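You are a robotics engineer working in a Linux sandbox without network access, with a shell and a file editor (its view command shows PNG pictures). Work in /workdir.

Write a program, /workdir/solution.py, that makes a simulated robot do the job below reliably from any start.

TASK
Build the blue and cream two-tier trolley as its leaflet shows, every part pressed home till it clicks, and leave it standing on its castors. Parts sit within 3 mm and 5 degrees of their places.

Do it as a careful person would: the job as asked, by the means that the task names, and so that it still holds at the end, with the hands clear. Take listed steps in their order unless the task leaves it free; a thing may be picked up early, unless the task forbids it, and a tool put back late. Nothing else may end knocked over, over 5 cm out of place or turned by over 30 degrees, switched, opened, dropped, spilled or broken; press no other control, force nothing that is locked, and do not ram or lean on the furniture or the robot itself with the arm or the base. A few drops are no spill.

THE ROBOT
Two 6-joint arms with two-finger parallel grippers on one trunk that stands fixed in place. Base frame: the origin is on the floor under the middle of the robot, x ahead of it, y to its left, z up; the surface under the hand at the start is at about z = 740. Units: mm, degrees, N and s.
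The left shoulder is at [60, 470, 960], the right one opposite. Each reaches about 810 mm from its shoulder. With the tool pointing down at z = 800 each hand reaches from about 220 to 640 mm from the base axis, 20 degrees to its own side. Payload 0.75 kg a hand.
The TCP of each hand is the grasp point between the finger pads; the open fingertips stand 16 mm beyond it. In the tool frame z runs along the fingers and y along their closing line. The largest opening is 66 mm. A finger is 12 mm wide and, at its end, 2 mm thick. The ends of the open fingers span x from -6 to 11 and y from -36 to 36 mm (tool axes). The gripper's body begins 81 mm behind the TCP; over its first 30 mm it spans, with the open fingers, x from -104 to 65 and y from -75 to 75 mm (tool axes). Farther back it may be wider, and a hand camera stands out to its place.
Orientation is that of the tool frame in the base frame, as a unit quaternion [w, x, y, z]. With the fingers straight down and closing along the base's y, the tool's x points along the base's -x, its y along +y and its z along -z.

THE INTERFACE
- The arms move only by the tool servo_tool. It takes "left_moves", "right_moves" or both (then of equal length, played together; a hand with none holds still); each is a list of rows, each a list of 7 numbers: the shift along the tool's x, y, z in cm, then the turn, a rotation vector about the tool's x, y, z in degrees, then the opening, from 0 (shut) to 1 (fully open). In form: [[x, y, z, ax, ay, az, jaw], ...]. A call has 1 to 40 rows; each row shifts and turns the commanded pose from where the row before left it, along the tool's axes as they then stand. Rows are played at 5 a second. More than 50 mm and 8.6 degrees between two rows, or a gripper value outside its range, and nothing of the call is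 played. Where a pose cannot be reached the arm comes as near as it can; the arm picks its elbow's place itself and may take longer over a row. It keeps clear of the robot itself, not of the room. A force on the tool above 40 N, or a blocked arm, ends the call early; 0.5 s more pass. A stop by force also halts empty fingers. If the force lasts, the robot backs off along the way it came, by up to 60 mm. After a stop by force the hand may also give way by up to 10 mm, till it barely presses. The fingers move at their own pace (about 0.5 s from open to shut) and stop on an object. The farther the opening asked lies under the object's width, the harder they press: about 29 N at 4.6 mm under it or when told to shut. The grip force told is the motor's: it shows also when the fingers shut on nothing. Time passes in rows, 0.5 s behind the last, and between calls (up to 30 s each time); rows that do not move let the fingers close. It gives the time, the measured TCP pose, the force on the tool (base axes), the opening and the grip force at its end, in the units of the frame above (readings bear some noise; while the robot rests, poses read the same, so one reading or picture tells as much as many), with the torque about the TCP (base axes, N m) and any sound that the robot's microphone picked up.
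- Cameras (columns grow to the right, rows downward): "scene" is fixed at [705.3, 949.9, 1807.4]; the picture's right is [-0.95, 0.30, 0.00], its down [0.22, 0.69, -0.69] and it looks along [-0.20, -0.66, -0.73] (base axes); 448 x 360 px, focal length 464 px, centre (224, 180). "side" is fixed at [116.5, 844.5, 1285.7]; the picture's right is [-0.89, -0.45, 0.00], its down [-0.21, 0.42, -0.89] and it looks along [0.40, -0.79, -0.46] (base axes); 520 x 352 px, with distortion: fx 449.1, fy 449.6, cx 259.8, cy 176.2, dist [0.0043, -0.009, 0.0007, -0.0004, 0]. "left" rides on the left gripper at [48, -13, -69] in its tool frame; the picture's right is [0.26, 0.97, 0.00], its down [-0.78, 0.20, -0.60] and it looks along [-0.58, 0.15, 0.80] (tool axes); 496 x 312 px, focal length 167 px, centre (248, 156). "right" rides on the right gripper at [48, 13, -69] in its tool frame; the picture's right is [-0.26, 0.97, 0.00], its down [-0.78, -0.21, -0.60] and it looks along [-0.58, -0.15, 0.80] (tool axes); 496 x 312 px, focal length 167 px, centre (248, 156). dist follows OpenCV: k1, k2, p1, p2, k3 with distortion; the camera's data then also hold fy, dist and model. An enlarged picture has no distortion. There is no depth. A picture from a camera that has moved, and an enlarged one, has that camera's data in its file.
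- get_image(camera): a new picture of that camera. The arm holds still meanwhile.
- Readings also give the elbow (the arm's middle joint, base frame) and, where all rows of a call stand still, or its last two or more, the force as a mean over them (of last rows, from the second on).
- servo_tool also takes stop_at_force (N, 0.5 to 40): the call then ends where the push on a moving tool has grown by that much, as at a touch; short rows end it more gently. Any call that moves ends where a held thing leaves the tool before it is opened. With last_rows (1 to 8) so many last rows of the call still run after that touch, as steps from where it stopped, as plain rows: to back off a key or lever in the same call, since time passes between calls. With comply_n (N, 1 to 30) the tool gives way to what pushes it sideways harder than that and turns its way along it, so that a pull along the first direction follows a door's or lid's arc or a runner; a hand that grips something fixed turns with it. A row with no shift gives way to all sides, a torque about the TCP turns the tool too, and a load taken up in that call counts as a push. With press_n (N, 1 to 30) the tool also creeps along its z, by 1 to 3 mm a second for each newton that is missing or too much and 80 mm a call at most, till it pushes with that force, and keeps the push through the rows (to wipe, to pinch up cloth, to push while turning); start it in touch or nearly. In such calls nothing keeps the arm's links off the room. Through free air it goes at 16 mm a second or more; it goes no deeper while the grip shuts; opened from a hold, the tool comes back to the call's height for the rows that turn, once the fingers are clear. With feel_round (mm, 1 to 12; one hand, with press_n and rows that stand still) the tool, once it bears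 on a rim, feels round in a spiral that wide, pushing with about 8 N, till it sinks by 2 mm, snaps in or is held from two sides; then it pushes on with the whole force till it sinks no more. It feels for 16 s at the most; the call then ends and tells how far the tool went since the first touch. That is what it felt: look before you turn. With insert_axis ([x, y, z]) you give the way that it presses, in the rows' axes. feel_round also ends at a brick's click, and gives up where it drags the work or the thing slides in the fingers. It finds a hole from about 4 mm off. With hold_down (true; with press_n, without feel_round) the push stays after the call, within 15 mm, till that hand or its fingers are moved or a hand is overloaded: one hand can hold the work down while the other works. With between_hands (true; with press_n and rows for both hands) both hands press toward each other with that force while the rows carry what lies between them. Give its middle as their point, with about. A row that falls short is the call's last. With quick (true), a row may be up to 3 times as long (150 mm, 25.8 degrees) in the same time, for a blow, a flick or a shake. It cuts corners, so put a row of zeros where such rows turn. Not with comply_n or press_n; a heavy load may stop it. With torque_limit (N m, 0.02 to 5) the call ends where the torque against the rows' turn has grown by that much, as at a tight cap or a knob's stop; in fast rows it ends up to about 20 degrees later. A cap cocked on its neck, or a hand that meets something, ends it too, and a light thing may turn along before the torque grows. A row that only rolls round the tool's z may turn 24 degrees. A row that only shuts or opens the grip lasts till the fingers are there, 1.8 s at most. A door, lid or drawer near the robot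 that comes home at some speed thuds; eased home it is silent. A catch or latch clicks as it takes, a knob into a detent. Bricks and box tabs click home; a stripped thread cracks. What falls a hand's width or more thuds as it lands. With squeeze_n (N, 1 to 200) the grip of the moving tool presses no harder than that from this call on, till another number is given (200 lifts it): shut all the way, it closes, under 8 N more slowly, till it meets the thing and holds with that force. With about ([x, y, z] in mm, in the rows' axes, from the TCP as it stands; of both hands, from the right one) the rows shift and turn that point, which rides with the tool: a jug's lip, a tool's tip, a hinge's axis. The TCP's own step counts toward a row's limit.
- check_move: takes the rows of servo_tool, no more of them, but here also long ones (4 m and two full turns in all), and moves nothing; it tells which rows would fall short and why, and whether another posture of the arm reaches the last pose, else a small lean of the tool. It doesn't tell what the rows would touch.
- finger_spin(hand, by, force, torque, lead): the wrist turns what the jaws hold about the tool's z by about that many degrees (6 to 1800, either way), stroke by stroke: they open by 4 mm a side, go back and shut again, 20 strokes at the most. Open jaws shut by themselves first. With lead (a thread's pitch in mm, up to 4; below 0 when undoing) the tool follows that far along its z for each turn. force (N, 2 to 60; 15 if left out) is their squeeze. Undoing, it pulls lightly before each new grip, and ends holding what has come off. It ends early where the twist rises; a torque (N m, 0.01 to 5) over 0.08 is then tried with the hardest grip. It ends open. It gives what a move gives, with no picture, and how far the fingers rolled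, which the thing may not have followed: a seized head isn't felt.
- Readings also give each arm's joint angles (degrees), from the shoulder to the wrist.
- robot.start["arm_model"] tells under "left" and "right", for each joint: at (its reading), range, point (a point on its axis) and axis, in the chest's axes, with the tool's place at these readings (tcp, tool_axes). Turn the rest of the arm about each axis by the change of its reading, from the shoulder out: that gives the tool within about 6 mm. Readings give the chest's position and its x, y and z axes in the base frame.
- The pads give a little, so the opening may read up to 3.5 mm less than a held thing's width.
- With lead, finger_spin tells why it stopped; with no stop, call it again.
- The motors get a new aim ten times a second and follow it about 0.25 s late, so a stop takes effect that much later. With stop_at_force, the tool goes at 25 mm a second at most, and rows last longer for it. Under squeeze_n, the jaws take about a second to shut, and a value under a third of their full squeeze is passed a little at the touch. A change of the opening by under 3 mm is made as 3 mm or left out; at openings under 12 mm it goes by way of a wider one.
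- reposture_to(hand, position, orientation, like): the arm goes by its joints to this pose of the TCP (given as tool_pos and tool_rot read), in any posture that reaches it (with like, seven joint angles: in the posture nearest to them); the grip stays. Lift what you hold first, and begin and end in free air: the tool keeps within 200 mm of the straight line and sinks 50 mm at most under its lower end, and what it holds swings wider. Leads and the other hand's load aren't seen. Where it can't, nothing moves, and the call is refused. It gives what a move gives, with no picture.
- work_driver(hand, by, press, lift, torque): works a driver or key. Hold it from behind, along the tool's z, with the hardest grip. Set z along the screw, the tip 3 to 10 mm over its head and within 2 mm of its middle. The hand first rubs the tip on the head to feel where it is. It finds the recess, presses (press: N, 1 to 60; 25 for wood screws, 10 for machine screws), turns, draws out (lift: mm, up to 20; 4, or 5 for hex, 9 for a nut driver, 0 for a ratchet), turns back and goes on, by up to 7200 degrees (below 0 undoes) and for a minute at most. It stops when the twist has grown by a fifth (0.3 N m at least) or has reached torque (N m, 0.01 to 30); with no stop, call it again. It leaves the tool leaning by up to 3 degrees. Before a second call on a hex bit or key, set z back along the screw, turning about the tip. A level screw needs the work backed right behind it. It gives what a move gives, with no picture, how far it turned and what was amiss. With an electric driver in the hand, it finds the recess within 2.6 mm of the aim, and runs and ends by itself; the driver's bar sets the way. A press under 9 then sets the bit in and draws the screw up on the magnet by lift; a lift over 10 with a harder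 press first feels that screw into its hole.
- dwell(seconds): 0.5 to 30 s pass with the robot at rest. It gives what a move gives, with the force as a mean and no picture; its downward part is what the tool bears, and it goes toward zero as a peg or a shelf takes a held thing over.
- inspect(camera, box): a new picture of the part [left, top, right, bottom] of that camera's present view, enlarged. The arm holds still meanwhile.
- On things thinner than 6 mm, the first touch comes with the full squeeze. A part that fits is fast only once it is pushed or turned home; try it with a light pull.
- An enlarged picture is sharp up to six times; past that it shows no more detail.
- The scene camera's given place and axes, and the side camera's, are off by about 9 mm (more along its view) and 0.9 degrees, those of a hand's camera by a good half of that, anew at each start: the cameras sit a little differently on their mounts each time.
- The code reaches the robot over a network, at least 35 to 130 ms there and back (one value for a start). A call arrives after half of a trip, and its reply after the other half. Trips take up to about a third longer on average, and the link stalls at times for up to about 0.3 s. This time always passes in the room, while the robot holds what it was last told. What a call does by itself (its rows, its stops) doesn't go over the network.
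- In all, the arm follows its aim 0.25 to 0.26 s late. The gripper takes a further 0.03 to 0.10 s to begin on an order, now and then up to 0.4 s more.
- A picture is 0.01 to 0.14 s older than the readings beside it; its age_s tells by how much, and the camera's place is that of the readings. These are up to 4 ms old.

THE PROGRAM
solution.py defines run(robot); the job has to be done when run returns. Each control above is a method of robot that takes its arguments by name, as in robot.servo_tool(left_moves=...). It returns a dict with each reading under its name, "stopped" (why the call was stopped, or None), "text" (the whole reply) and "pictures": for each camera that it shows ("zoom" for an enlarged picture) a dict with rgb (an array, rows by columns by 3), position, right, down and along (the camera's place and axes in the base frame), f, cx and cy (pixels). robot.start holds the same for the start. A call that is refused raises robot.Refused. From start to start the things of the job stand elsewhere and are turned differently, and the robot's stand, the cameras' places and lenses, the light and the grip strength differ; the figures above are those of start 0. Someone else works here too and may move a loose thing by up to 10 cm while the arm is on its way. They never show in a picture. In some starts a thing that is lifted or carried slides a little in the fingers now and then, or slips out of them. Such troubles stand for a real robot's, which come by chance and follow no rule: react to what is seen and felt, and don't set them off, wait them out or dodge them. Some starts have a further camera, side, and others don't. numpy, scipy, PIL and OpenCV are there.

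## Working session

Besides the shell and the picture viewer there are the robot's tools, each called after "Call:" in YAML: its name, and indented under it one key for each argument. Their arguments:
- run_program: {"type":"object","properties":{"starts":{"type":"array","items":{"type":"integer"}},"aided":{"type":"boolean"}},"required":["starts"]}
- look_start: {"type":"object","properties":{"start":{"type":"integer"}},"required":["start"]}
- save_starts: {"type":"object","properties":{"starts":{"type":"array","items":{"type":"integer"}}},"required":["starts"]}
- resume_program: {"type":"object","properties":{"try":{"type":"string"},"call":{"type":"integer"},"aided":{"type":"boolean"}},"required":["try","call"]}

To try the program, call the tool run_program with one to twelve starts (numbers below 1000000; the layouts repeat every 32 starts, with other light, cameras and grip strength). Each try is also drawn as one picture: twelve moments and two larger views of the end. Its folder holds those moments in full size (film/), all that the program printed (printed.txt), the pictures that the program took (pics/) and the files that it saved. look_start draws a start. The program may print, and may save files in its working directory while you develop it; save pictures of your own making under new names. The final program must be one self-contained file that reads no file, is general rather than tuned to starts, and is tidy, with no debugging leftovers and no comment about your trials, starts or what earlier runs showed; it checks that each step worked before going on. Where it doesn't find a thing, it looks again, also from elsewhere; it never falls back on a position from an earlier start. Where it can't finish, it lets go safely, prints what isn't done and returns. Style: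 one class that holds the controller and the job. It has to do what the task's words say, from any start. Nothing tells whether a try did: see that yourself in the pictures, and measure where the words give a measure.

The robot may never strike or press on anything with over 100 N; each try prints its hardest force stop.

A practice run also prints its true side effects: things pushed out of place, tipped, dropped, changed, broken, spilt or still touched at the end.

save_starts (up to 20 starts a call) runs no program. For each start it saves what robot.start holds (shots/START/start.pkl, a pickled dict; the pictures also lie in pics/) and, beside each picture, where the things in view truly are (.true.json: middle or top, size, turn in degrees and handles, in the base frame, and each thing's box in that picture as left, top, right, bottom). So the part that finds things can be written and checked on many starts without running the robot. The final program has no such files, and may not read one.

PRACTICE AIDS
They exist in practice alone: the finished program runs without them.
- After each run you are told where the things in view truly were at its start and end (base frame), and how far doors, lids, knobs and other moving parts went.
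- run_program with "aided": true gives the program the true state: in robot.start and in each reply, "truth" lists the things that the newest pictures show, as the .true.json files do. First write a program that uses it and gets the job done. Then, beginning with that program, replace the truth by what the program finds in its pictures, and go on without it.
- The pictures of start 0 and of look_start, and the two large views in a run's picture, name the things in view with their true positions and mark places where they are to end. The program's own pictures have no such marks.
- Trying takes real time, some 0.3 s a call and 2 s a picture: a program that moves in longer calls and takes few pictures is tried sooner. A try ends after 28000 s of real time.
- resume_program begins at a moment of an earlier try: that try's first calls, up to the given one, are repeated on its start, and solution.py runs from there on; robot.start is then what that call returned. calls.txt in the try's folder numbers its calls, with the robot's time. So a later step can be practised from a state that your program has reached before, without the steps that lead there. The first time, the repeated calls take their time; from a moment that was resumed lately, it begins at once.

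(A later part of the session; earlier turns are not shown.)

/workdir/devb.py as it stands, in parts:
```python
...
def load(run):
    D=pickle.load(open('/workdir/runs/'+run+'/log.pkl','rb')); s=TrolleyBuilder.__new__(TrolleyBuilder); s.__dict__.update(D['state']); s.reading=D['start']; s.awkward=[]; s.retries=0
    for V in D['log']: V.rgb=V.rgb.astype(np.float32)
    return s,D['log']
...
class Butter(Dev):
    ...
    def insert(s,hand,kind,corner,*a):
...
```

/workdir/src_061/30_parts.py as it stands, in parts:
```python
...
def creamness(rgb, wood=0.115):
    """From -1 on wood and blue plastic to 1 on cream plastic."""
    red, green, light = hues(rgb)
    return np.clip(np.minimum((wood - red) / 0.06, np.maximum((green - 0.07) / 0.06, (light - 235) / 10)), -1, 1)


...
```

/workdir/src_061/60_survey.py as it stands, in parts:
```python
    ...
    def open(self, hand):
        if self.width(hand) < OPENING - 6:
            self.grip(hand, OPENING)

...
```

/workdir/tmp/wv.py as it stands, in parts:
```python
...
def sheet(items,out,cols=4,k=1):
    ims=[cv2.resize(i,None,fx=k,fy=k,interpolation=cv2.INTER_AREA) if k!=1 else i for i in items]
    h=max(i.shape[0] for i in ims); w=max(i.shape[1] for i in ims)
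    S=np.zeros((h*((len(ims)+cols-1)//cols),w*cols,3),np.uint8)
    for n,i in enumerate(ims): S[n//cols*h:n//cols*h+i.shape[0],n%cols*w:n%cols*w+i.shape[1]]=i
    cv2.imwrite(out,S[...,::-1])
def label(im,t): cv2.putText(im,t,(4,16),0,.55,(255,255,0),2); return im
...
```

Call:
run_program:
  starts: [20,21,22,23,24,25,26,27]

```text
start 20: the program ran to its end; ended at 1901 s after 1396 calls; force stops 0; side effects: none; picture: runs/061_start20/film.png
truly, at the start (base frame, mm): blue trolley tray middle [550.0, 60.0, 757.0], turned -90.0 degrees; blue castor middle [338.0, 424.0, 749.0], turned -101.0 degrees; blue castor middle [434.0, 74.0, 749.0], turned 60.0 degrees; blue castor middle [332.0, 355.0, 749.0], turned 20.0 degrees; cream tube middle [559.0, 446.0, 762.0], turned -103.0 degrees; cream tube middle [549.0, 403.0, 762.0], turned -103.0 degrees; cream tube middle [540.0, 359.0, 762.0], turned -103.0 degrees; cream tube middle [530.0, 315.0, 762.0], turned -103.0 degrees; cream trolley tray middle [562.0, -388.0, 757.0], turned -179.0 degrees; blue end cap middle [376.0, -249.0, 749.0], turned 39.0 degrees; blue end cap middle [379.0, 186.0, 749.0], turned 57.0 degrees; blue end cap middle [357.0, -118.0, 749.0], turned -169.0 degrees; blue end cap middle [332.0, 173.0, 749.0], turned 135.0 degrees; third blue castor wheel middle [387.0, 31.0, 770.0], turned to -2.1 degrees (shut 0.0, open 360.0); third blue castor swivel middle [392.0, 32.0, 766.0], turned to -1.2 degrees (shut 0.0, open 360.0); second blue castor wheel middle [419.0, 50.0, 756.0], turned to -3.6 degrees (shut 0.0, open 360.0)
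truly, at the end (base frame, mm): blue trolley tray middle [491.0, 3.0, 792.0], turned -91.0 degrees; blue castor middle [415.0, 145.0, 781.0], turned -65.0 degrees; blue castor middle [408.0, -135.0, 781.0], turned 89.0 degrees; blue castor middle [567.0, -139.0, 781.0], turned 178.0 degrees; cream tube middle [574.0, 141.0, 883.0], turned 38.0 degrees; cream tube middle [408.0, -135.0, 883.0], turned 114.0 degrees; cream tube middle [567.0, -139.0, 883.0], turned 78.0 degrees; cream tube middle [415.0, 145.0, 883.0], turned -148.0 degrees; cream trolley tray middle [491.0, 3.0, 974.0], turned -91.0 degrees; blue end cap middle [566.0, -139.0, 993.0], turned -91.0 degrees; blue end cap middle [574.0, 141.0, 993.0], turned 56.0 degrees; blue end cap middle [408.0, -135.0, 993.0], turned 98.0 degrees; blue end cap middle [415.0, 145.0, 993.0], turned 74.0 degrees; castor block middle [395.0, 370.0, 751.0], turned -90.0 degrees; tube rest middle [544.0, 381.0, 751.0], turned -103.0 degrees
truly, parts that move: third blue castor wheel turns from 0 (shut) to 360 (open) degrees: -2.1 at the start, -73.1 to 39.8 on the way, -73.1 at the end; third blue castor swivel turns from 0 (shut) to 360 (open) degrees: -1.2 at the start, -11.7 to 5.9 on the way, 5.9 at the end; second blue castor wheel turns from 0 (shut) to 360 (open) degrees: -3.6 at the start, -276.5 to 34.4 on the way, -276.5 at the end; second blue castor swivel turns from 0 (shut) to 360 (open) degrees: -0.3 at the start, -105.5 to 11.4 on the way, -91.4 at the end; fourth blue castor swivel turns from 0 (shut) to 360 (open) degrees: 0.3 at the start, -16.5 to 5.8 on the way, -10 at the end; fourth blue castor wheel turns from 0 (shut) to 360 (open) degrees: -4.3 at the start, -119.8 to -3.7 on the way, -119.8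 at the end; first blue castor wheel turns from 0 (shut) to 360 (open) degrees: -3.5 at the start, -240.5 to 5.3 on the way, -240 at the end; first blue castor swivel turns from 0 (shut) to 360 (open) degrees: 0 at the start, -21.8 to 129.2 on the way, 128.7 at the end
Trouble: the cap has moved.
The trolley is built.

start 21: the program ran to its end; ended at 2224 s after 1604 calls; force stops 0; side effects: none; picture: runs/061_start21/film.png
truly, at the start (base frame, mm): blue trolley tray middle [550.0, -90.0, 757.0], turned -90.0 degrees; blue castor middle [446.0, 118.0, 749.0], turned -76.0 degrees; blue castor middle [458.0, 367.0, 749.0], turned -118.0 degrees; blue castor middle [427.0, -141.0, 749.0], turned 37.0 degrees; blue castor middle [381.0, 84.0, 749.0], turned 4.0 degrees; cream tube middle [548.0, 282.0, 762.0], turned -77.0 degrees; cream tube middle [558.0, 238.0, 762.0], turned -77.0 degrees; cream tube middle [569.0, 195.0, 762.0], turned -77.0 degrees; cream tube middle [579.0, 151.0, 762.0], turned -77.0 degrees; cream trolley tray middle [537.0, -522.0, 757.0], turned -146.0 degrees; blue end cap middle [321.0, 111.0, 749.0], turned -172.0 degrees; blue end cap middle [431.0, 14.0, 749.0], turned 111.0 degrees; blue end cap middle [410.0, -263.0, 749.0], turned 142.0 degrees; blue end cap middle [341.0, 44.0, 749.0], turned 25.0 degrees; fourth blue castor wheel middle [353.0, 82.0, 756.0], turned to -2.8 degrees (shut 0.0, open 360.0); fourth blue castor swivel middle [359.0, 82.0, 755.0], turned to 0.3 degrees (shut 0.0, open 360.0)
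truly, at the end (base frame, mm): blue trolley tray middle [495.0, -68.0, 792.0], turned -91.0 degrees; blue castor middle [571.0, -210.0, 781.0], turned 178.0 degrees; blue castor middle [578.0, 70.0, 781.0], turned -167.0 degrees; blue castor middle [419.0, 74.0, 781.0], turned -3.0 degrees; cream tube middle [419.0, 74.0, 883.0], turned 10.0 degrees; cream tube middle [578.0, 70.0, 883.0], turned 23.0 degrees; cream tube middle [412.0, -206.0, 883.0], turned 124.0 degrees; cream tube middle [571.0, -210.0, 883.0], turned 174.0 degrees; cream trolley tray middle [495.0, -68.0, 974.0], turned -91.0 degrees; blue end cap middle [419.0, 74.0, 993.0], turned 153.0 degrees; blue end cap middle [412.0, -206.0, 993.0], turned -141.0 degrees; blue end cap middle [571.0, -210.0, 993.0], turned -85.0 degrees; blue end cap middle [578.0, 70.0, 993.0], turned 115.0 degrees; castor block middle [393.0, 220.0, 751.0], turned -92.0 degrees; first blue castor swivel middle [418.0, -205.0, 760.0], turned to -4.1 degrees (shut 0.0, open 360.0); first blue castor wheel middle [420.0, -205.0, 753.0], turned to -186.3 degrees (shut 0.0, open 360.0)
truly, parts that move: fourth blue castor wheel turns from 0 (shut) to 360 (open) degrees: -2.8 at the start, -111.8 to 601.4 on the way, 601.4 at the end; fourth blue castor swivel turns from 0 (shut) to 360 (open) degrees: 0.3 at the start, -28.6 to 17.7 on the way, -28.6 at the end; third blue castor wheel turns from 0 (shut) to 360 (open) degrees: -5.3 at the start, -98.5 to -2.7 on the way, -85.3 at the end; third blue castor swivel turns from 0 (shut) to 360 (open) degrees: -0 at the start, -0.1 to 17.3 on the way, 14.6 at the end; first blue castor swivel turns from 0 (shut) to 360 (open) degrees: 0 at the start, -14.1 to 0 on the way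, -4.1 at the end; first blue castor wheel turns from 0 (shut) to 360 (open) degrees: -3.5 at the start, -186.3 to 10.5 on the way, -186.3 at the end; second blue castor wheel turns from 0 (shut) to 360 (open) degrees: -1.9 at the start, -91.8 to -1 on the way, -82.6 at the end; second blue castor swivel turns from 0 (shut) to 360 (open) degrees: 0.3 at the start, -6.7 to 10.1 on the way, -1.3 at the end
Trouble: the fingers met something.
Trouble: the load slipped out of the right hand.
Trouble: the load slipped out of the left hand.
The trolley is built.

start 22: the program ran to its end; ended at 3713 s after 3031 calls; force stops 0; side effects: none; picture: runs/061_start22/film.png
truly, at the start (base frame, mm): blue trolley tray middle [500.0, -40.0, 757.0], turned -90.0 degrees; blue castor middle [317.0, 79.0, 749.0], turned -69.0 degrees; blue castor middle [294.0, 410.0, 749.0], turned 19.0 degrees; blue castor middle [385.0, -60.0, 752.0], turned -17.0 degrees; cream tube middle [574.0, 338.0, 762.0], turned -83.0 degrees; cream tube middle [579.0, 293.0, 762.0], turned -83.0 degrees; cream tube middle [584.0, 248.0, 762.0], turned -83.0 degrees; cream tube middle [589.0, 203.0, 762.0], turned -83.0 degrees; cream trolley tray middle [521.0, -429.0, 757.0], turned -8.0 degrees; blue end cap middle [391.0, -257.0, 749.0], turned 173.0 degrees; blue end cap middle [419.0, 145.0, 749.0], turned -43.0 degrees; blue end cap middle [447.0, -256.0, 749.0], turned 71.0 degrees; blue end cap middle [344.0, -263.0, 749.0], turned -164.0 degrees; second blue castor wheel middle [307.0, 106.0, 756.0], turned to -1.9 degrees (shut 0.0, open 360.0); second blue castor swivel middle [309.0, 100.0, 755.0], turned to 0.3 degrees (shut 0.0, open 360.0); castor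 block middle [345.0, 270.0, 751.0], turned -90.0 degrees
truly, at the end (base frame, mm): blue trolley tray middle [469.0, -46.0, 792.0], turned -92.0 degrees; blue castor middle [394.0, 97.0, 781.0], turned -111.0 degrees; cream tube middle [573.0, 339.0, 762.0], turned -83.0 degrees; cream tube middle [578.0, 294.0, 762.0], turned -83.0 degrees; cream tube middle [544.0, -188.0, 883.0], turned -173.0 degrees; cream tube middle [589.0, 204.0, 762.0], turned -83.0 degrees; cream trolley tray middle [521.0, -429.0, 757.0], turned -8.0 degrees; blue end cap middle [391.0, -257.0, 749.0], turned 173.0 degrees; blue end cap middle [424.0, 286.0, 749.0], turned -63.0 degrees; blue end cap middle [437.0, 217.0, 749.0], turned 89.0 degrees; blue end cap middle [344.0, -263.0, 749.0], turned -164.0 degrees; castor block middle [345.0, 270.0, 751.0], turned -90.0 degrees; first blue castor swivel middle [391.0, -183.0, 760.0], turned to -1.0 degrees (shut 0.0, open 360.0); first blue castor wheel middle [393.0, -183.0, 753.0], turned to -181.8 degrees (shut 0.0, open 360.0)
truly, parts that move: second blue castor wheel turns from 0 (shut) to 360 (open) degrees: -1.9 at the start, -219.5 to -1.9 on the way, -188.8 at the end; second blue castor swivel turns from 0 (shut) to 360 (open) degrees: 0.3 at the start, -4.2 to 71.3 on the way, 68 at the end; fourth blue castor swivel turns from 0 (shut) to 360 (open) degrees: 1.1 at the start, 1 to 75.5 on the way, 59.8 at the end; fourth blue castor wheel turns from 0 (shut) to 360 (open) degrees: 22.8 at the start, -41.7 to 27.9 on the way, -14.9 at the end; third blue castor wheel turns from 0 (shut) to 360 (open) degrees: -1.9 at the start, -70.6 to -1.5 on the way, -67.1 at the end; first blue castor wheel turns from 0 (shut)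 to 360 (open) degrees: -3.5 at the start, -182.4 to -3.1 on the way, -181.8 at the end; first blue castor swivel turns from 0 (shut) to 360 (open) degrees: 0 at the start, -1 to 3 on the way, -1 at the end; third blue castor swivel turns from 0 (shut) to 360 (open) degrees: 0.3 at the start, -0.5 to 21.3 on the way, -0.5 at the end
Trouble: the tube has moved.
Trouble: the tube has moved.
Trouble: the tube has moved.
Trouble: the tube has moved.
Trouble: the tube has moved.
Trouble: no further tube is to be found.
Trouble: no further tube is to be found.
Trouble: no further tube is to be found.
Trouble: no further tube is to be found.
Trouble: the tube has moved.
Trouble: no further tube is to be found.
Trouble: the tube has moved.
Not done: tube 2, tube 3, tube 4, the cream tray, pressing it home, cap 1, cap 2, cap 3, cap 4, the last check.

start 23: the program ran to its end; ended at 2148 s after 1504 calls; force stops 0; side effects: none; picture: runs/061_start23/film.png
truly, at the start (base frame, mm): blue trolley tray middle [500.0, 60.0, 757.0], turned -90.0 degrees; blue castor middle [286.0, 145.0, 749.0], turned 87.0 degrees; blue castor middle [363.0, 29.0, 749.0], turned 165.0 degrees; cream tube middle [535.0, 407.0, 762.0], turned -102.0 degrees; cream tube middle [525.0, 363.0, 762.0], turned -102.0 degrees; cream tube middle [515.0, 319.0, 762.0], turned -102.0 degrees; cream tube middle [506.0, 275.0, 762.0], turned -102.0 degrees; cream trolley tray middle [455.0, -335.0, 757.0], turned 88.0 degrees; blue end cap middle [365.0, 202.0, 749.0], turned 148.0 degrees; blue end cap middle [390.0, -136.0, 749.0], turned 42.0 degrees; blue end cap middle [533.0, -153.0, 749.0], turned 130.0 degrees; blue end cap middle [369.0, -44.0, 749.0], turned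 80.0 degrees; second blue castor wheel middle [285.0, 116.0, 756.0], turned to -1.9 degrees (shut 0.0, open 360.0); second blue castor swivel middle [286.0, 123.0, 755.0], turned to 0.3 degrees (shut 0.0, open 360.0); cap strip middle [320.0, 20.0, 747.0], turned -90.0 degrees; third blue castor swivel middle [384.0, 23.0, 755.0], turned to -1.0 degrees (shut 0.0, open 360.0)
truly, at the end (base frame, mm): blue trolley tray middle [445.0, 35.0, 792.0], turned -93.0 degrees; blue castor middle [532.0, 171.0, 781.0], turned 177.0 degrees; cream tube middle [532.0, 171.0, 883.0], turned -150.0 degrees; cream tube middle [359.0, -101.0, 883.0], turned -53.0 degrees; cream tube middle [373.0, 179.0, 883.0], turned 150.0 degrees; cream tube middle [518.0, -109.0, 883.0], turned -38.0 degrees; cream trolley tray middle [445.0, 35.0, 974.0], turned -93.0 degrees; blue end cap middle [373.0, 179.0, 993.0], turned 42.0 degrees; blue end cap middle [518.0, -109.0, 993.0], turned -78.0 degrees; blue end cap middle [359.0, -101.0, 993.0], turned 146.0 degrees; blue end cap middle [532.0, 171.0, 993.0], turned 74.0 degrees; castor block middle [345.0, 370.0, 751.0], turned -90.0 degrees; tube rest middle [521.0, 344.0, 751.0], turned -103.0 degrees; second blue castor swivel middle [379.0, 176.0, 760.0], turned to 155.2 degrees (shut 0.0, open 360.0); second blue castor wheel middle [380.0, 175.0, 753.0], turned to -179.0 degrees (shut 0.0, open 360.0)
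truly, parts that move: second blue castor wheel turns from 0 (shut) to 360 (open) degrees: -1.9 at the start, -179 to -1.9 on the way, -179 at the end; second blue castor swivel turns from 0 (shut) to 360 (open) degrees: 0.3 at the start, -22.3 to 155.2 on the way, 155.2 at the end; third blue castor swivel turns from 0 (shut) to 360 (open) degrees: -1 at the start, -3.7 to 17.6 on the way, 16.9 at the end; third blue castor wheel turns from 0 (shut) to 360 (open) degrees: -4.8 at the start, -99.3 to -4.2 on the way, -73.3 at the end; first blue castor wheel turns from 0 (shut) to 360 (open) degrees: -3.5 at the start, -138 to -2.6 on the way, -137.3 at the end; first blue castor swivel turns from 0 (shut) to 360 (open) degrees: 0 at the start, -26.8 to 0 on the way, -23.5 at the end; fourth blue castor wheel turns from 0 (shut) to 360 (open) degrees: -2.8 at the start, -85.2 to 532.3 on the way, 530.7 at the end; fourth blue castor swivel turns from 0 (shut) to 360 (open) degrees: 0.3 at the start, 0.3 to 93.5 on the way, 91.3 at the end
Trouble: the fingers met something.
Trouble: the load slipped out of the right hand.
The trolley is built.

start 24: the program ran to its end; ended at 1882 s after 1341 calls; force stops 0; side effects: none; picture: runs/061_start24/film.png
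truly, at the start (base frame, mm): blue trolley tray middle [550.0, 10.0, 757.0], turned -90.0 degrees; blue castor middle [465.0, 477.0, 752.0], turned -174.0 degrees; blue castor middle [337.0, 133.0, 749.0], turned -23.0 degrees; blue castor middle [447.0, 192.0, 752.0], turned -38.0 degrees; blue castor middle [536.0, 461.0, 749.0], turned 76.0 degrees; cream tube middle [570.0, 388.0, 762.0], turned -90.0 degrees; cream tube middle [570.0, 343.0, 762.0], turned -90.0 degrees; cream tube middle [570.0, 298.0, 762.0], turned -90.0 degrees; cream tube middle [570.0, 253.0, 762.0], turned -90.0 degrees; cream trolley tray middle [490.0, -334.0, 757.0], turned 167.0 degrees; blue end cap middle [406.0, -172.0, 749.0], turned -121.0 degrees; blue end cap middle [659.0, -169.0, 749.0], turned -96.0 degrees; blue end cap middle [320.0, 89.0, 749.0], turned -104.0 degrees; blue end cap middle [495.0, -170.0, 749.0], turned -42.0 degrees; cap strip middle [370.0, -30.0, 747.0], turned -90.0 degrees; third blue castor swivel middle [456.0, 213.0, 752.0], turned to 2.1 degrees (shut 0.0, open 360.0)
truly, at the end (base frame, mm): blue trolley tray middle [503.0, 13.0, 792.0], turned -88.0 degrees; blue castor middle [587.0, -125.0, 781.0], turned 109.0 degrees; blue castor middle [419.0, 150.0, 781.0], turned -96.0 degrees; blue castor middle [428.0, -130.0, 781.0], turned -171.0 degrees; cream tube middle [419.0, 150.0, 883.0], turned -15.0 degrees; cream tube middle [578.0, 155.0, 883.0], turned 26.0 degrees; cream tube middle [428.0, -130.0, 883.0], turned 94.0 degrees; cream tube middle [587.0, -125.0, 883.0], turned 169.0 degrees; cream trolley tray middle [503.0, 13.0, 974.0], turned 92.0 degrees; blue end cap middle [578.0, 155.0, 993.0], turned 73.0 degrees; blue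 end cap middle [587.0, -125.0, 993.0], turned -70.0 degrees; blue end cap middle [419.0, 150.0, 993.0], turned -124.0 degrees; blue end cap middle [428.0, -130.0, 993.0], turned -23.0 degrees; castor block middle [395.0, 320.0, 751.0], turned -90.0 degrees; third blue castor swivel middle [413.0, 147.0, 760.0], turned to -126.7 degrees (shut 0.0, open 360.0)
truly, parts that move: third blue castor swivel turns from 0 (shut) to 360 (open) degrees: 2.1 at the start, -126.7 to 5.5 on the way, -126.7 at the end; second blue castor swivel turns from 0 (shut) to 360 (open) degrees: 0 at the start, -4.9 to 17.1 on the way, 17.1 at the end; third blue castor wheel turns from 0 (shut) to 360 (open) degrees: 33.1 at the start, 32 to 314.5 on the way, 312.2 at the end; second blue castor wheel turns from 0 (shut) to 360 (open) degrees: -2.9 at the start, -112.8 to 0.3 on the way, -111.7 at the end; first blue castor swivel turns from 0 (shut) to 360 (open) degrees: -3.5 at the start, -83 to -3.4 on the way, -74.4 at the end; first blue castor wheel turns from 0 (shut) to 360 (open) degrees: -4.2 at the start, -94.3 to 1.1 on the way, -84.5 at the end; fourth blue castor wheel turns from 0 (shut) to 360 (open) degrees: -8.3 at the start, -219.6 to -7.6 on the way, -212.5 at the end; fourth blue castor swivel turns from 0 (shut) to 360 (open) degrees: 0.2 at the start, -7.2 to 22.4 on the way, -2.9 at the end
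The trolley is built.

start 25: the program ran to its end; ended at 1704 s after 1221 calls; force stops 0; side effects: none; picture: runs/061_start25/film.png
truly, at the start (base frame, mm): blue trolley tray middle [500.0, 10.0, 757.0], turned -90.0 degrees; blue castor middle [543.0, 463.0, 749.0], turned -77.0 degrees; blue castor middle [471.0, 460.0, 749.0], turned 168.0 degrees; blue castor middle [416.0, 198.0, 749.0], turned 47.0 degrees; blue castor middle [279.0, 22.0, 752.0], turned 137.0 degrees; cream tube middle [533.0, 389.0, 762.0], turned -88.0 degrees; cream tube middle [534.0, 344.0, 762.0], turned -88.0 degrees; cream tube middle [535.0, 299.0, 762.0], turned -88.0 degrees; cream tube middle [537.0, 254.0, 762.0], turned -88.0 degrees; cream trolley tray middle [527.0, -345.0, 757.0], turned -167.0 degrees; blue end cap middle [377.0, -59.0, 749.0], turned 152.0 degrees; blue end cap middle [282.0, 326.0, 749.0], turned 174.0 degrees; blue end cap middle [277.0, 245.0, 749.0], turned 143.0 degrees; blue end cap middle [301.0, 171.0, 749.0], turned -24.0 degrees; cap strip middle [320.0, -30.0, 747.0], turned -90.0 degrees; fourth blue castor wheel middle [267.0, -4.0, 752.0], turned to 1.8 degrees (shut 0.0, open 360.0)
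truly, at the end (base frame, mm): blue trolley tray middle [455.0, -2.0, 792.0], turned -91.0 degrees; blue castor middle [373.0, -140.0, 781.0], turned -149.0 degrees; blue castor middle [379.0, 140.0, 781.0], turned -106.0 degrees; blue castor middle [538.0, 136.0, 781.0], turned 101.0 degrees; cream tube middle [379.0, 140.0, 883.0], turned -177.0 degrees; cream tube middle [538.0, 136.0, 883.0], turned -132.0 degrees; cream tube middle [373.0, -140.0, 883.0], turned 111.0 degrees; cream tube middle [532.0, -143.0, 883.0], turned -133.0 degrees; cream trolley tray middle [455.0, -2.0, 974.0], turned -91.0 degrees; blue end cap middle [532.0, -143.0, 993.0], turned -125.0 degrees; blue end cap middle [537.0, 137.0, 993.0], turned 91.0 degrees; blue end cap middle [373.0, -140.0, 993.0], turned 165.0 degrees; blue end cap middle [379.0, 140.0, 993.0], turned 154.0 degrees; castor block middle [345.0, 320.0, 751.0], turned -90.0 degrees; tube rest middle [535.0, 322.0, 751.0], turned -88.0 degrees; second blue castor swivel middle [385.0, 139.0, 760.0], turned to 85.1 degrees (shut 0.0, open 360.0)
truly, parts that move: fourth blue castor wheel turns from 0 (shut) to 360 (open) degrees: 1.8 at the start, -79.2 to 1.8 on the way, -76.6 at the end; third blue castor wheel turns from 0 (shut) to 360 (open) degrees: -1.9 at the start, -74.6 to -1.9 on the way, -73 at the end; third blue castor swivel turns from 0 (shut) to 360 (open) degrees: 0.3 at the start, -18.9 to 4.7 on the way, -7.5 at the end; fourth blue castor swivel turns from 0 (shut) to 360 (open) degrees: -0.5 at the start, -85.9 to -0.3 on the way, -66.8 at the end; second blue castor swivel turns from 0 (shut) to 360 (open) degrees: 0.3 at the start, -2.6 to 89.2 on the way, 85.1 at the end; second blue castor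 wheel turns from 0 (shut) to 360 (open) degrees: -1.9 at the start, -92.9 to -1.9 on the way, -92.9 at the end; first blue castor wheel turns from 0 (shut) to 360 (open) degrees: -3.5 at the start, -3.5 to 552.7 on the way, 552.7 at the end; first blue castor swivel turns from 0 (shut) to 360 (open) degrees: 0 at the start, -136.6 to 2.1 on the way, -131.9 at the end
The trolley is built.

start 26: the program ran to its end; ended at 1911 s after 1276 calls; force stops 0; side effects: none; picture: runs/061_start26/film.png
truly, at the start (base frame, mm): blue trolley tray middle [550.0, 10.0, 757.0], turned -90.0 degrees; blue castor middle [320.0, 320.0, 752.0], turned -136.0 degrees; blue castor middle [439.0, 453.0, 749.0], turned 149.0 degrees; blue castor middle [365.0, 166.0, 749.0], turned 60.0 degrees; blue castor middle [465.0, 261.0, 749.0], turned 59.0 degrees; cream tube middle [657.0, 420.0, 762.0], turned -94.0 degrees; cream tube middle [654.0, 375.0, 762.0], turned -94.0 degrees; cream tube middle [651.0, 330.0, 762.0], turned -94.0 degrees; cream tube middle [648.0, 285.0, 762.0], turned -94.0 degrees; cream trolley tray middle [506.0, -368.0, 757.0], turned -121.0 degrees; blue end cap middle [614.0, 184.0, 749.0], turned 177.0 degrees; blue end cap middle [500.0, 201.0, 749.0], turned -167.0 degrees; blue end cap middle [426.0, -70.0, 749.0], turned -15.0 degrees; blue end cap middle [313.0, -82.0, 749.0], turned 8.0 degrees; cap strip middle [370.0, -30.0, 747.0], turned -90.0 degrees; third blue castor wheel middle [351.0, 142.0, 756.0], turned to -1.9 degrees (shut 0.0, open 360.0)
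truly, at the end (base frame, mm): blue trolley tray middle [495.0, 10.0, 792.0], turned -90.0 degrees; blue castor middle [415.0, -130.0, 781.0], turned 135.0 degrees; blue castor middle [574.0, -130.0, 781.0], turned 179.0 degrees; blue castor middle [574.0, 150.0, 781.0], turned -179.0 degrees; blue castor middle [415.0, 150.0, 781.0], turned -105.0 degrees; cream tube middle [415.0, 150.0, 883.0], turned -36.0 degrees; cream tube middle [574.0, 150.0, 883.0], turned 7.0 degrees; cream tube middle [415.0, -130.0, 883.0], turned -122.0 degrees; cream tube middle [574.0, -130.0, 883.0], turned -171.0 degrees; cream trolley tray middle [495.0, 10.0, 974.0], turned -90.0 degrees; blue end cap middle [574.0, 150.0, 993.0], turned 136.0 degrees; blue end cap middle [415.0, 150.0, 993.0], turned 35.0 degrees; blue end cap middle [574.0, -130.0, 993.0], turned -137.0 degrees; blue end cap middle [415.0, -130.0, 993.0], turned -128.0 degrees; castor block middle [395.0, 320.0, 751.0], turned -90.0 degrees; fourth blue castor swivel middle [421.0, 148.0, 760.0], turned to 92.8 degrees (shut 0.0, open 360.0)
truly, parts that move: third blue castor wheel turns from 0 (shut) to 360 (open) degrees: -1.9 at the start, -84.8 to 26.7 on the way, -72.6 at the end; third blue castor swivel turns from 0 (shut) to 360 (open) degrees: 0.3 at the start, -8.2 to 15.5 on the way, 14.5 at the end; first blue castor swivel turns from 0 (shut) to 360 (open) degrees: 0.1 at the start, -84.8 to 0.2 on the way, -68.6 at the end; fourth blue castor wheel turns from 0 (shut) to 360 (open) degrees: -12.1 at the start, -190.4 to -12.1 on the way, -189.2 at the end; fourth blue castor swivel turns from 0 (shut) to 360 (open) degrees: -0 at the start, -0.5 to 92.9 on the way, 92.8 at the end; first blue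 castor wheel turns from 0 (shut) to 360 (open) degrees: 17.8 at the start, -177.3 to 25.5 on the way, -177.1 at the end; second blue castor wheel turns from 0 (shut) to 360 (open) degrees: -1.9 at the start, -70.2 to -1.3 on the way, -57.5 at the end; second blue castor swivel turns from 0 (shut) to 360 (open) degrees: 0.3 at the start, -25.6 to 0.6 on the way, -25.6 at the end
The trolley is built.

start 27: the program ran to its end; ended at 2013 s after 1364 calls; force stops 0; side effects: none; picture: runs/061_start27/film.png
truly, at the start (base frame, mm): blue trolley tray middle [600.0, -40.0, 757.0], turned -90.0 degrees; blue castor middle [719.0, 435.0, 749.0], turned 6.0 degrees; blue castor middle [361.0, 260.0, 752.0], turned -165.0 degrees; blue castor middle [456.0, 95.0, 749.0], turned 46.0 degrees; blue castor middle [562.0, 152.0, 749.0], turned -102.0 degrees; cream tube middle [648.0, 346.0, 762.0], turned -114.0 degrees; cream tube middle [630.0, 305.0, 762.0], turned -114.0 degrees; cream tube middle [611.0, 264.0, 762.0], turned -114.0 degrees; cream tube middle [592.0, 223.0, 762.0], turned -114.0 degrees; cream trolley tray middle [572.0, -432.0, 757.0], turned 18.0 degrees; blue end cap middle [385.0, 47.0, 749.0], turned 174.0 degrees; blue end cap middle [541.0, -223.0, 749.0], turned 151.0 degrees; blue end cap middle [479.0, -63.0, 749.0], turned 135.0 degrees; blue end cap middle [585.0, -243.0, 749.0], turned -64.0 degrees; third blue castor wheel middle [436.0, 74.0, 756.0], turned to -1.9 degrees (shut 0.0, open 360.0); third blue castor swivel middle [441.0, 79.0, 755.0], turned to 0.3 degrees (shut 0.0, open 360.0)
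truly, at the end (base frame, mm): blue trolley tray middle [537.0, -23.0, 792.0], turned -88.0 degrees; blue castor middle [464.0, -167.0, 781.0], turned 50.0 degrees; blue castor middle [623.0, -160.0, 781.0], turned -103.0 degrees; blue castor middle [611.0, 120.0, 781.0], turned -169.0 degrees; blue castor middle [452.0, 113.0, 781.0], turned -30.0 degrees; cream tube middle [452.0, 113.0, 883.0], turned 132.0 degrees; cream tube middle [611.0, 120.0, 883.0], turned 28.0 degrees; cream tube middle [464.0, -167.0, 883.0], turned 170.0 degrees; cream tube middle [623.0, -160.0, 883.0], turned 116.0 degrees; cream trolley tray middle [537.0, -23.0, 974.0], turned 92.0 degrees; blue end cap middle [611.0, 120.0, 993.0], turned 95.0 degrees; blue end cap middle [464.0, -167.0, 993.0], turned -73.0 degrees; blue end cap middle [452.0, 113.0, 993.0], turned -172.0 degrees; blue end cap middle [622.0, -160.0, 993.0], turned -52.0 degrees; castor block middle [445.0, 270.0, 751.0], turned -90.0 degrees
truly, parts that move: third blue castor wheel turns from 0 (shut) to 360 (open) degrees: -1.9 at the start, -76.1 to 30.5 on the way, -52.6 at the end; third blue castor swivel turns from 0 (shut) to 360 (open) degrees: 0.3 at the start, -3.9 to 13.2 on the way, 13.1 at the end; second blue castor wheel turns from 0 (shut) to 360 (open) degrees: 0.3 at the start, -106.7 to 0.3 on the way, -106.7 at the end; second blue castor swivel turns from 0 (shut) to 360 (open) degrees: -0.3 at the start, -0.5 to 76.2 on the way, 56.8 at the end; fourth blue castor wheel turns from 0 (shut) to 360 (open) degrees: -2.8 at the start, -234.9 to 5.8 on the way, -234.7 at the end; fourth blue castor swivel turns from 0 (shut) to 360 (open) degrees: 0.3 at the start, -21.2 to 149.9 on the way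, 149.9 at the end; first blue castor wheel turns from 0 (shut) to 360 (open) degrees: -3.5 at the start, -228.2 to 24 on the way, -228.1 at the end; first blue castor swivel turns from 0 (shut) to 360 (open) degrees: 0 at the start, -159.8 to 18.5 on the way, -153.6 at the end
The trolley is built.
```

```bash
cd /workdir; grep -nE "tube|last look|TROUBLE|MARK|stray|grasps" runs/061_start22/notes.txt | awk -F: '$1>0' | sed -n '/turning over/,$p' | head -70 | cut -c1-200; grep -E "cal |\] tube " runs/061_start22/notes.txt | head -8; cat tmp/wv.py
```

```text
151:[648 t891 v117] MARK turning over 4
153:[662 t907 v121] stray [577.21 250.62 762.  ] -173.1 0.0
154:[662 t907 v121] stray [580.66 206.02 762.  ] -173.14 0.0
155:[662 t907 v121] stray [598.55 299.04 762.  ] -173.66 0.0
156:[662 t907 v121] tube fit 0.36 0.38 [580.97 206.31 762.16] [-1.03  0.31  0.16] -0.02
157:[671 t918 v124] stray [576.95 250.49 762.  ] -173.23 0.0
158:[671 t918 v124] stray [575.22 295.52 762.  ] -173.23 0.0
159:[671 t918 v124] stray [566.63 339.93 762.  ] -173.43 0.0
160:[671 t918 v124] tube fit 0.39 0.3 [575.55 250.97 762.21] [-0.45  0.97  0.21] -0.03
161:[680 t929 v127] stray [570.35 295.14 762.  ] -173.32 0.0
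162:[680 t929 v127] stray [570.83 340.67 762.  ] -173.26 0.0
163:[680 t929 v127] stray [573.5  250.41 762.  ] -173.65 0.0
164:[680 t929 v127] tube fit 0.4 0.31 [570.54 295.52 762.18] [-1.46 -0.48  0.18] 0.02
165:[680 t929 v127] grasps [570.54 295.52 762.18] left [('left', 'tube', 16)]
166:[684 t934 v128] last look tube 0.14 0.62 16.06 [-20.89  46.08  77.98  14.53  36.12 -44.1 ]
167:[684 t934 v128] TROUBLE the tube has moved
170:[723 t976 v138] tube 0.58 [582. 206. 762.] 8
171:[723 t976 v138] tube 0.54 [574. 296. 762.] 8
172:[723 t976 v138] tube 0.54 [576. 250. 762.] 6
173:[723 t976 v138] tube 0.51 [564. 340. 762.] 8
175:[745 t1002 v145] stray [579.99 250.65 762.  ] -172.84 0.0
176:[745 t1002 v145] stray [580.75 205.62 762.  ] -173.02 0.0
177:[745 t1002 v145] stray [598.58 298.57 764.48] -175.34 -5.04
178:[745 t1002 v145] tube fit 0.38 0.38 [581.15 205.92 762.17] [-0.85 -0.08  0.17] 0.01
179:[754 t1013 v148] stray [572.18 295.36 762.  ] -173.24 0.0
180:[754 t1013 v148] stray [571.64 204.68 766.12] -173.37 0.23
181:[754 t1013 v148] stray [574.08 250.11 762.  ] -173.29 0.0
182:[754 t1013 v148] tube fit 0.4 0.3 [575.57 250.9  762.21] [-0.43  0.9   0.21] -0.04
183:[763 t1024 v151] stray [570.05 295.24 762.  ] -173.36 0.0
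184:[763 t1024 v151] stray [571.41 340.86 762.  ] -173.36 0.0
185:[763 t1024 v151] stray [572.85 250.5  762.  ] -173.46 0.0
186:[763 t1024 v151] tube fit 0.38 0.35 [570.46 295.61 762.32] [-0.08  0.09  0.14] 0.04
187:[772 t1035 v154] stray [566.18 340.06 762.  ] -173.31 0.0
188:[772 t1035 v154] stray [572.3  295.82 762.  ] -173.28 0.0
189:[772 t1035 v154] stray [596.31 253.27 762.  ] -173.65 0.0
190:[772 t1035 v154] tube fit 0.35 0.3 [566. 340. 762.] [0. 0. 0.] 0.0
191:[782 t1046 v157] tube fit 0.19 0.19 [ 237.01 -671.54  746.27] [-8.99  0.46  0.07] 0.02
192:[808 t1076 v165] tube 0.57 [572. 296. 762.] 6
193:[808 t1076 v165] tube 0.56 [582. 206. 762.] 6
194:[808 t1076 v165] tube 0.55 [578. 252. 762.] 6
195:[808 t1076 v165] tube 0.55 [566. 340. 762.] 6
196:[808 t1076 v165] stray [577.36 250.77 762.  ] -173.42 0.0
197:[808 t1076 v165] stray [566.31 340.2  762.  ] -173.16 0.0
198:[808 t1076 v165] stray [570.25 295.22 762.  ] -173.27 0.0
199:[817 t1089 v168] stray [580.87 205.88 762.  ] -173.03 0.0
200:[817 t1089 v168] stray [579.24 250.68 762.  ] -172.65 0.0
201:[817 t1089 v168] stray [598.32 298.74 762.  ] -174.31 0.0
202:[817 t1089 v168] tube fit 0.37 0.37 [580.94 206.32 762.16] [-1.06  0.32  0.16] -0.0
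203:[826 t1100 v171] stray [574.11 250.01 762.  ] -173.21 0.0
204:[826 t1100 v171] stray [571.82 295.06 762.  ] -173.39 0.0
205:[826 t1100 v171] stray [573.92 204.86 762.  ] -173.49 0.0
206:[826 t1100 v171] tube fit 0.41 0.3 [575.83 250.76 762.23] [-2.17 -1.24  0.23] -0.06
207:[826 t1100 v171] grasps [575.83 250.76 762.23] left [('left', 'tube', 17)]
208:[830 t1104 v172] last look tube 0.16 0.69 17.77 [-27.29  46.87  79.94  32.    28.97 -64.78]
209:[830 t1104 v172] TROUBLE the tube has moved
212:[868 t1146 v182] tube 0.63 [566. 340. 762.] 6
213:[868 t1146 v182] tube 0.63 [582. 206. 762.] 6
214:[868 t1146 v182] tube 0.53 [572. 250. 762.] 6
215:[868 t1146 v182] tube 0.52 [572. 296. 762.] 6
217:[890 t1173 v189] stray [575.57 250.01 762.  ] -172.89 0.0
218:[890 t1173 v189] stray [580.82 205.9  762.  ] -173.07 0.0
219:[890 t1173 v189] stray [599.27 298.78 762.  ] -173.89 0.0
220:[890 t1173 v189] tube fit 0.34 0.35 [581.07 206.22 762.21] [-0.93  0.22  0.21] 0.0
221:[899 t1184 v192] stray [574.13 249.98 762.  ] -173.26 0.0
222:[899 t1184 v192] stray [573.74 295.36 762.  ] -173.22 0.0
223:[899 t1184 v192] stray [571.99 204.43 762.  ] -173.13 0.0
224:[899 t1184 v192] tube fit 0.42 0.32 [575.83 250.76 762.23] [0. 0. 0.] -0.06
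225:[899 t1184 v192] grasps [575.83 250.76 762.23] left [('left', 'tube', 16)]
226:[903 t1188 v193] last look tube 0.16 0.69 16.48 [-27.29  46.87  79.94  32.    28.97 -64.78]
227:[903 t1188 v193] TROUBLE the tube has moved
[74 t80 v23] cal [10, 10] [ 6.67  8.22  5.97  9.13  8.52 19.73] 25.9 [491.58 -37.53 774.  ]
[108 t116 v33] tube 0.57 [582. 206. 762.] 6
[108 t116 v33] tube 0.56 [566. 340. 762.] 6
[108 t116 v33] tube 0.53 [572. 296. 762.] 6
[108 t116 v33] tube 0.5 [576. 250. 762.] 6
[276 t356 v61] tube 0.62 [582. 206. 762.] 6
[276 t356 v61] tube 0.53 [566. 340. 762.] 8
[276 t356 v61] tube 0.51 [576. 250. 762.] 6
import sys
from devb import *
def sheet(items,out,cols=4,k=1):
    ims=[cv2.resize(i,None,fx=k,fy=k,interpolation=cv2.INTER_AREA) if k!=1 else i for i in items]
    h=max(i.shape[0] for i in ims); w=max(i.shape[1] for i in ims)
    S=np.zeros((h*((len(ims)+cols-1)//cols),w*cols,3),np.uint8)
    for n,i in enumerate(ims): S[n//cols*h:n//cols*h+i.shape[0],n%cols*w:n%cols*w+i.shape[1]]=i
    cv2.imwrite(out,S[...,::-1])
def label(im,t): cv2.putText(im,t,(4,16),0,.55,(255,255,0),2); return im
if __name__=='__main__':
    ims=[]
    for spec in sys.argv[1:]:
        run,vs=spec.split(':'); s,L=load(run)
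        for v in map(int,vs.split(',')):
            V=L[v]; im=overlay(V,V.tube,V.kind,False) if hasattr(V,'tube') else overlay(V,[], 'cap',False)
            ims.append(label(im,'%s v%d %s'%(run[-7:],v,V.tag)))
    sheet(ims,'tmp/o.png',k=.6)
```

```bash
cd /workdir; grep -h "\] cal " runs/061_*/notes.txt | cut -c1-120; ./py - <<'E'
from devb import *
sys.path.insert(0,'tmp')
from wv import sheet,label
s,L=load('061_start22')
print({h:a.gain for h,a in s.arms.items()})
ims=[]
for v in (119,121,126,127):
    V=L[v]; 
    ims.append(label(np.clip(V.rgb,0,255).astype(np.uint8).copy(),'v%d %s'%(v,V.tag)))
    e=creamness(V.rgb,0.145)
    ims.append(np.repeat(np.uint8((e+1)*127)[...,None],3,2))
sheet(ims,'tmp/o.png',cols=4,k=.8)
pickle.dump([L[v] for v in range(117,129)],open('tmp/v22.pkl','wb'))
E
```

```text
[78 t89 v24] cal [11, 11] [9.71 6.83 7.42 5.86 6.45 6.24] 19.82 [552.84  56.07 774.  ]
[82 t95 v25] cal [11, 11] [ 4.37  7.56  5.74  7.52 10.59  9.48] 27.09 [551.3  -86.33 774.  ]
[74 t80 v23] cal [10, 10] [ 6.67  8.22  5.97  9.13  8.52 19.73] 25.9 [491.58 -37.53 774.  ]
[73 t84 v23] cal [11, 9] [ 5.69  6.54  5.75  8.73 13.28  9.69] 26.84 [505.88  55.89 774.  ]
[82 t96 v25] cal [10, 10] [6.24 5.75 4.28 7.37 7.25 6.38] 14.84 [550.84   3.26 774.  ]
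[72 t77 v22] cal [10, 10] [7.13 7.49 5.98 7.76 4.83 5.41] 12.69 [504.2   17.22 774.  ]
[82 t102 v25] cal [12, 12] [ 6.12  7.78  3.18  3.91  5.06 13.71] 19.38 [547.2    9.27 774.  ]
[85 t101 v26] cal [11, 12] [11.53  9.52  3.65  9.21  6.72  8.81] 21.73 [607.65 -49.74 774.  ]
{'left': array([1.02, 1.  , 0.99], dtype=float32), 'right': array([0.97, 1.  , 1.01], dtype=float32)}
```

View /workdir/tmp/o.png

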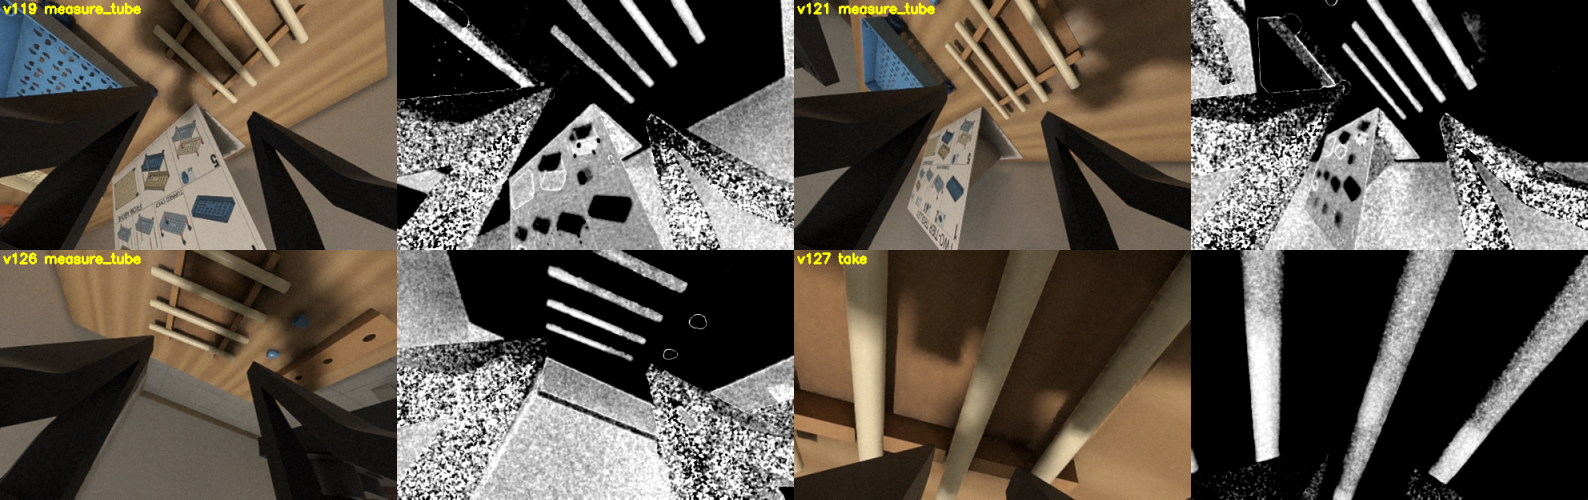

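```bash
cd /workdir; for d in runs/05[7-9]_* runs/061_*; do echo -n "$(basename $d | sed 's/_start/:/') "; grep "last look tube" $d/notes.txt | awk '{printf "%s ", $7}' | cut -c1-30 | tr '\n' ' '; echo -n " | "; grep "tube fit" $d/notes.txt | awk '{printf "%s ", $6}' | cut -c1-30| tr '\n' ' '; echo -n " | ";  grep -E "\] tube 0" $d/notes.txt | head -4 | awk '{printf "%s ", $5}'; echo; done; grep -n "creamness\|hues(" src/*.py | cut -c1-170
```

```text
057:42 0.67 0.69 0.7 0.73   | 0.75 0.75 0.75 0.71   | 0.89 0.89 0.89 0.87 
057:43 0.66 0.65 0.87 0.86   | 0.73 0.7 0.72 0.71   | 0.75 0.74 0.73 0.73 
057:46 0.61 0.53 0.48 0.56   | 0.65 0.62 0.61 0.64   | 0.83 0.78 0.76 0.75 
057:47 0.76 0.77 0.83 0.88   | 0.85 0.86 0.84 0.82   | 0.89 0.88 0.86 0.85 
057:48 0.56 0.81 0.83 0.71   | 0.58 0.64 0.6 -0.94 0.47   | 0.87 0.86 0.84 0.8 
057:49 0.9 0.81 0.87 0.92   | 0.81 0.8 0.84 0.68   | 0.72 0.71 0.69 0.68 
057:50 0.6 0.62 0.58 0.54   | 0.62 0.6 0.58 0.61   | 0.64 0.62 0.61 0.6 
057:51 0.77 0.83 0.86 0.92   | 0.85 0.81 0.83 0.85   | 0.89 0.87 0.86 0.81 
058:66 0.6 0.61 0.66 0.7   | 0.67 0.67 0.72 0.7   | 0.82 0.79 0.79 0.74 
058:68 0.57 0.59 0.62 0.62   | 0.72 0.7 0.68 0.73   | 0.77 0.74 0.71 0.68 
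058:69 0.73 0.61 0.55 0.6   | 0.78 0.75 0.74 0.64   | 0.78 0.78 0.76 0.76 
058:76 0.82 0.76 0.79 0.81   | 0.7 0.66 0.75 0.78   | 0.86 0.81 0.78 0.71 
058:78 0.62 0.56 0.51 0.51   | 0.71 0.67 0.64 0.68   | 0.89 0.89 0.89 0.87 
058:79 0.51 0.53 0.9 0.82 0.78   | 0.63 0.66 0.93 0.67 0.5   | 0.71 0.69 0.69 0.69 
058:80 0.64 0.73 0.74 0.8   | 0.67 0.57 0.69 0.7   | 0.85 0.79 0.78 0.74 
058:83 0.62 0.7 0.81 0.84   | 0.65 0.58 0.65 0.6   | 0.69 0.69 0.67 0.63 
059:64 0.55 0.35 0.44 0.48   | 0.64 0.61 0.64 0.67   | 0.85 0.81 0.77 0.75 
059:65  |  | 0.88 0.88 0.88 0.86 
059:67 0.68 0.63 0.64 0.73   | 0.73 0.72 0.71 0.66   | 0.89 0.87 0.87 0.84 
059:70 0.75 0.72 0.83 0.83   | 0.8 0.75 0.73 0.73   | 0.76 0.73 0.71 0.7 
059:71 0.75 0.75 0.76 0.79   | 0.81 0.78 0.78 0.8   | 0.91 0.89 0.89 0.89 
059:72 0.67 0.59 0.58 0.74   | 0.67 0.65 0.71 0.68   | 0.83 0.77 0.76 0.74 
059:73 0.66 0.48 0.51 0.54   | 0.77 0.73 0.75 0.74   | 0.84 0.8 0.79 0.75 
059:74 0.69 0.7 0.69 0.72   | 0.74 0.75 0.78 0.74   | 0.91 0.89 0.88 0.87 
061:20 0.54 0.51 0.59 0.39   | 0.68 0.64 0.66 -0.92 0.6   | 0.88 0.86 0.84 0.8 
061:21 0.85 0.79 0.73 0.93   | 0.69 0.66 0.7 0.77   | 0.75 0.7 0.67 0.6 
061:22 0.14 0.16 0.16 0.17 0.2 0.56 0  | 0.36 0.39 0.4 0.38 0.4 0.38 0.  | 0.57 0.56 0.53 0.5 
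061:23 0.63 0.54 0.42 0.45   | 0.66 0.72 0.66 -0.93 0.1 -0.11  | 0.76 0.73 0.73 0.64 
061:24 0.8 0.78 0.78 0.81   | 0.7 0.69 0.79 0.82   | 0.9 0.84 0.84 0.83 
061:25 0.64 0.53 0.55 0.61   | 0.66 0.64 0.62 0.67   | 0.82 0.77 0.76 0.74 
061:26 0.85 0.77 0.76 0.75   | 0.79 0.79 0.79 0.76   | 0.91 0.9 0.89 0.89 
061:27 0.67 0.63 0.59 0.64   | 0.72 0.65 0.69 0.66   | 0.69 0.69 0.67 0.65 
src/30_parts.py:55:def hues(rgb, blur=0.8):
src/30_parts.py:63:    red, green, _ = hues(rgb)
src/30_parts.py:80:def creamness(rgb, wood=0.115):
src/30_parts.py:82:    red, green, light = hues(rgb)
src/60_survey.py:161:        red, green, _ = hues(chart.rgb, 0.5)
src/60_survey.py:192:            red, _, light = hues(chart.rgb, 1.2)
src/60_survey.py:216:        creams = [np.float32((creamness(chart.rgb) + 1) / 2 * (chart.count > 0)) for chart in charts]
src/60_survey.py:234:            light = hues(view.rgb)[2]
src/60_survey.py:235:            thin = (creamness(view.rgb, 0.13) > 0) & (light > 1.1 * cv2.morphologyEx(light, cv2.MORPH_OPEN, np.ones((17, 17))))
src/60_survey.py:269:        cream = cv2.blur(creamness(chart.rgb) * (chart.count > 0), (70, 70))
src/60_survey.py:305:        wood = cv2.morphologyEx((hues(chart.rgb, 1)[0] > 0.13).astype(np.uint8), cv2.MORPH_OPEN, np.ones((7, 7)))
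src/60_survey.py:393:        view.evidence = creamness(view.rgb, 0.145) if kind == "tube" else (navyness if tray == "blue" else partness)(view.rgb)
```

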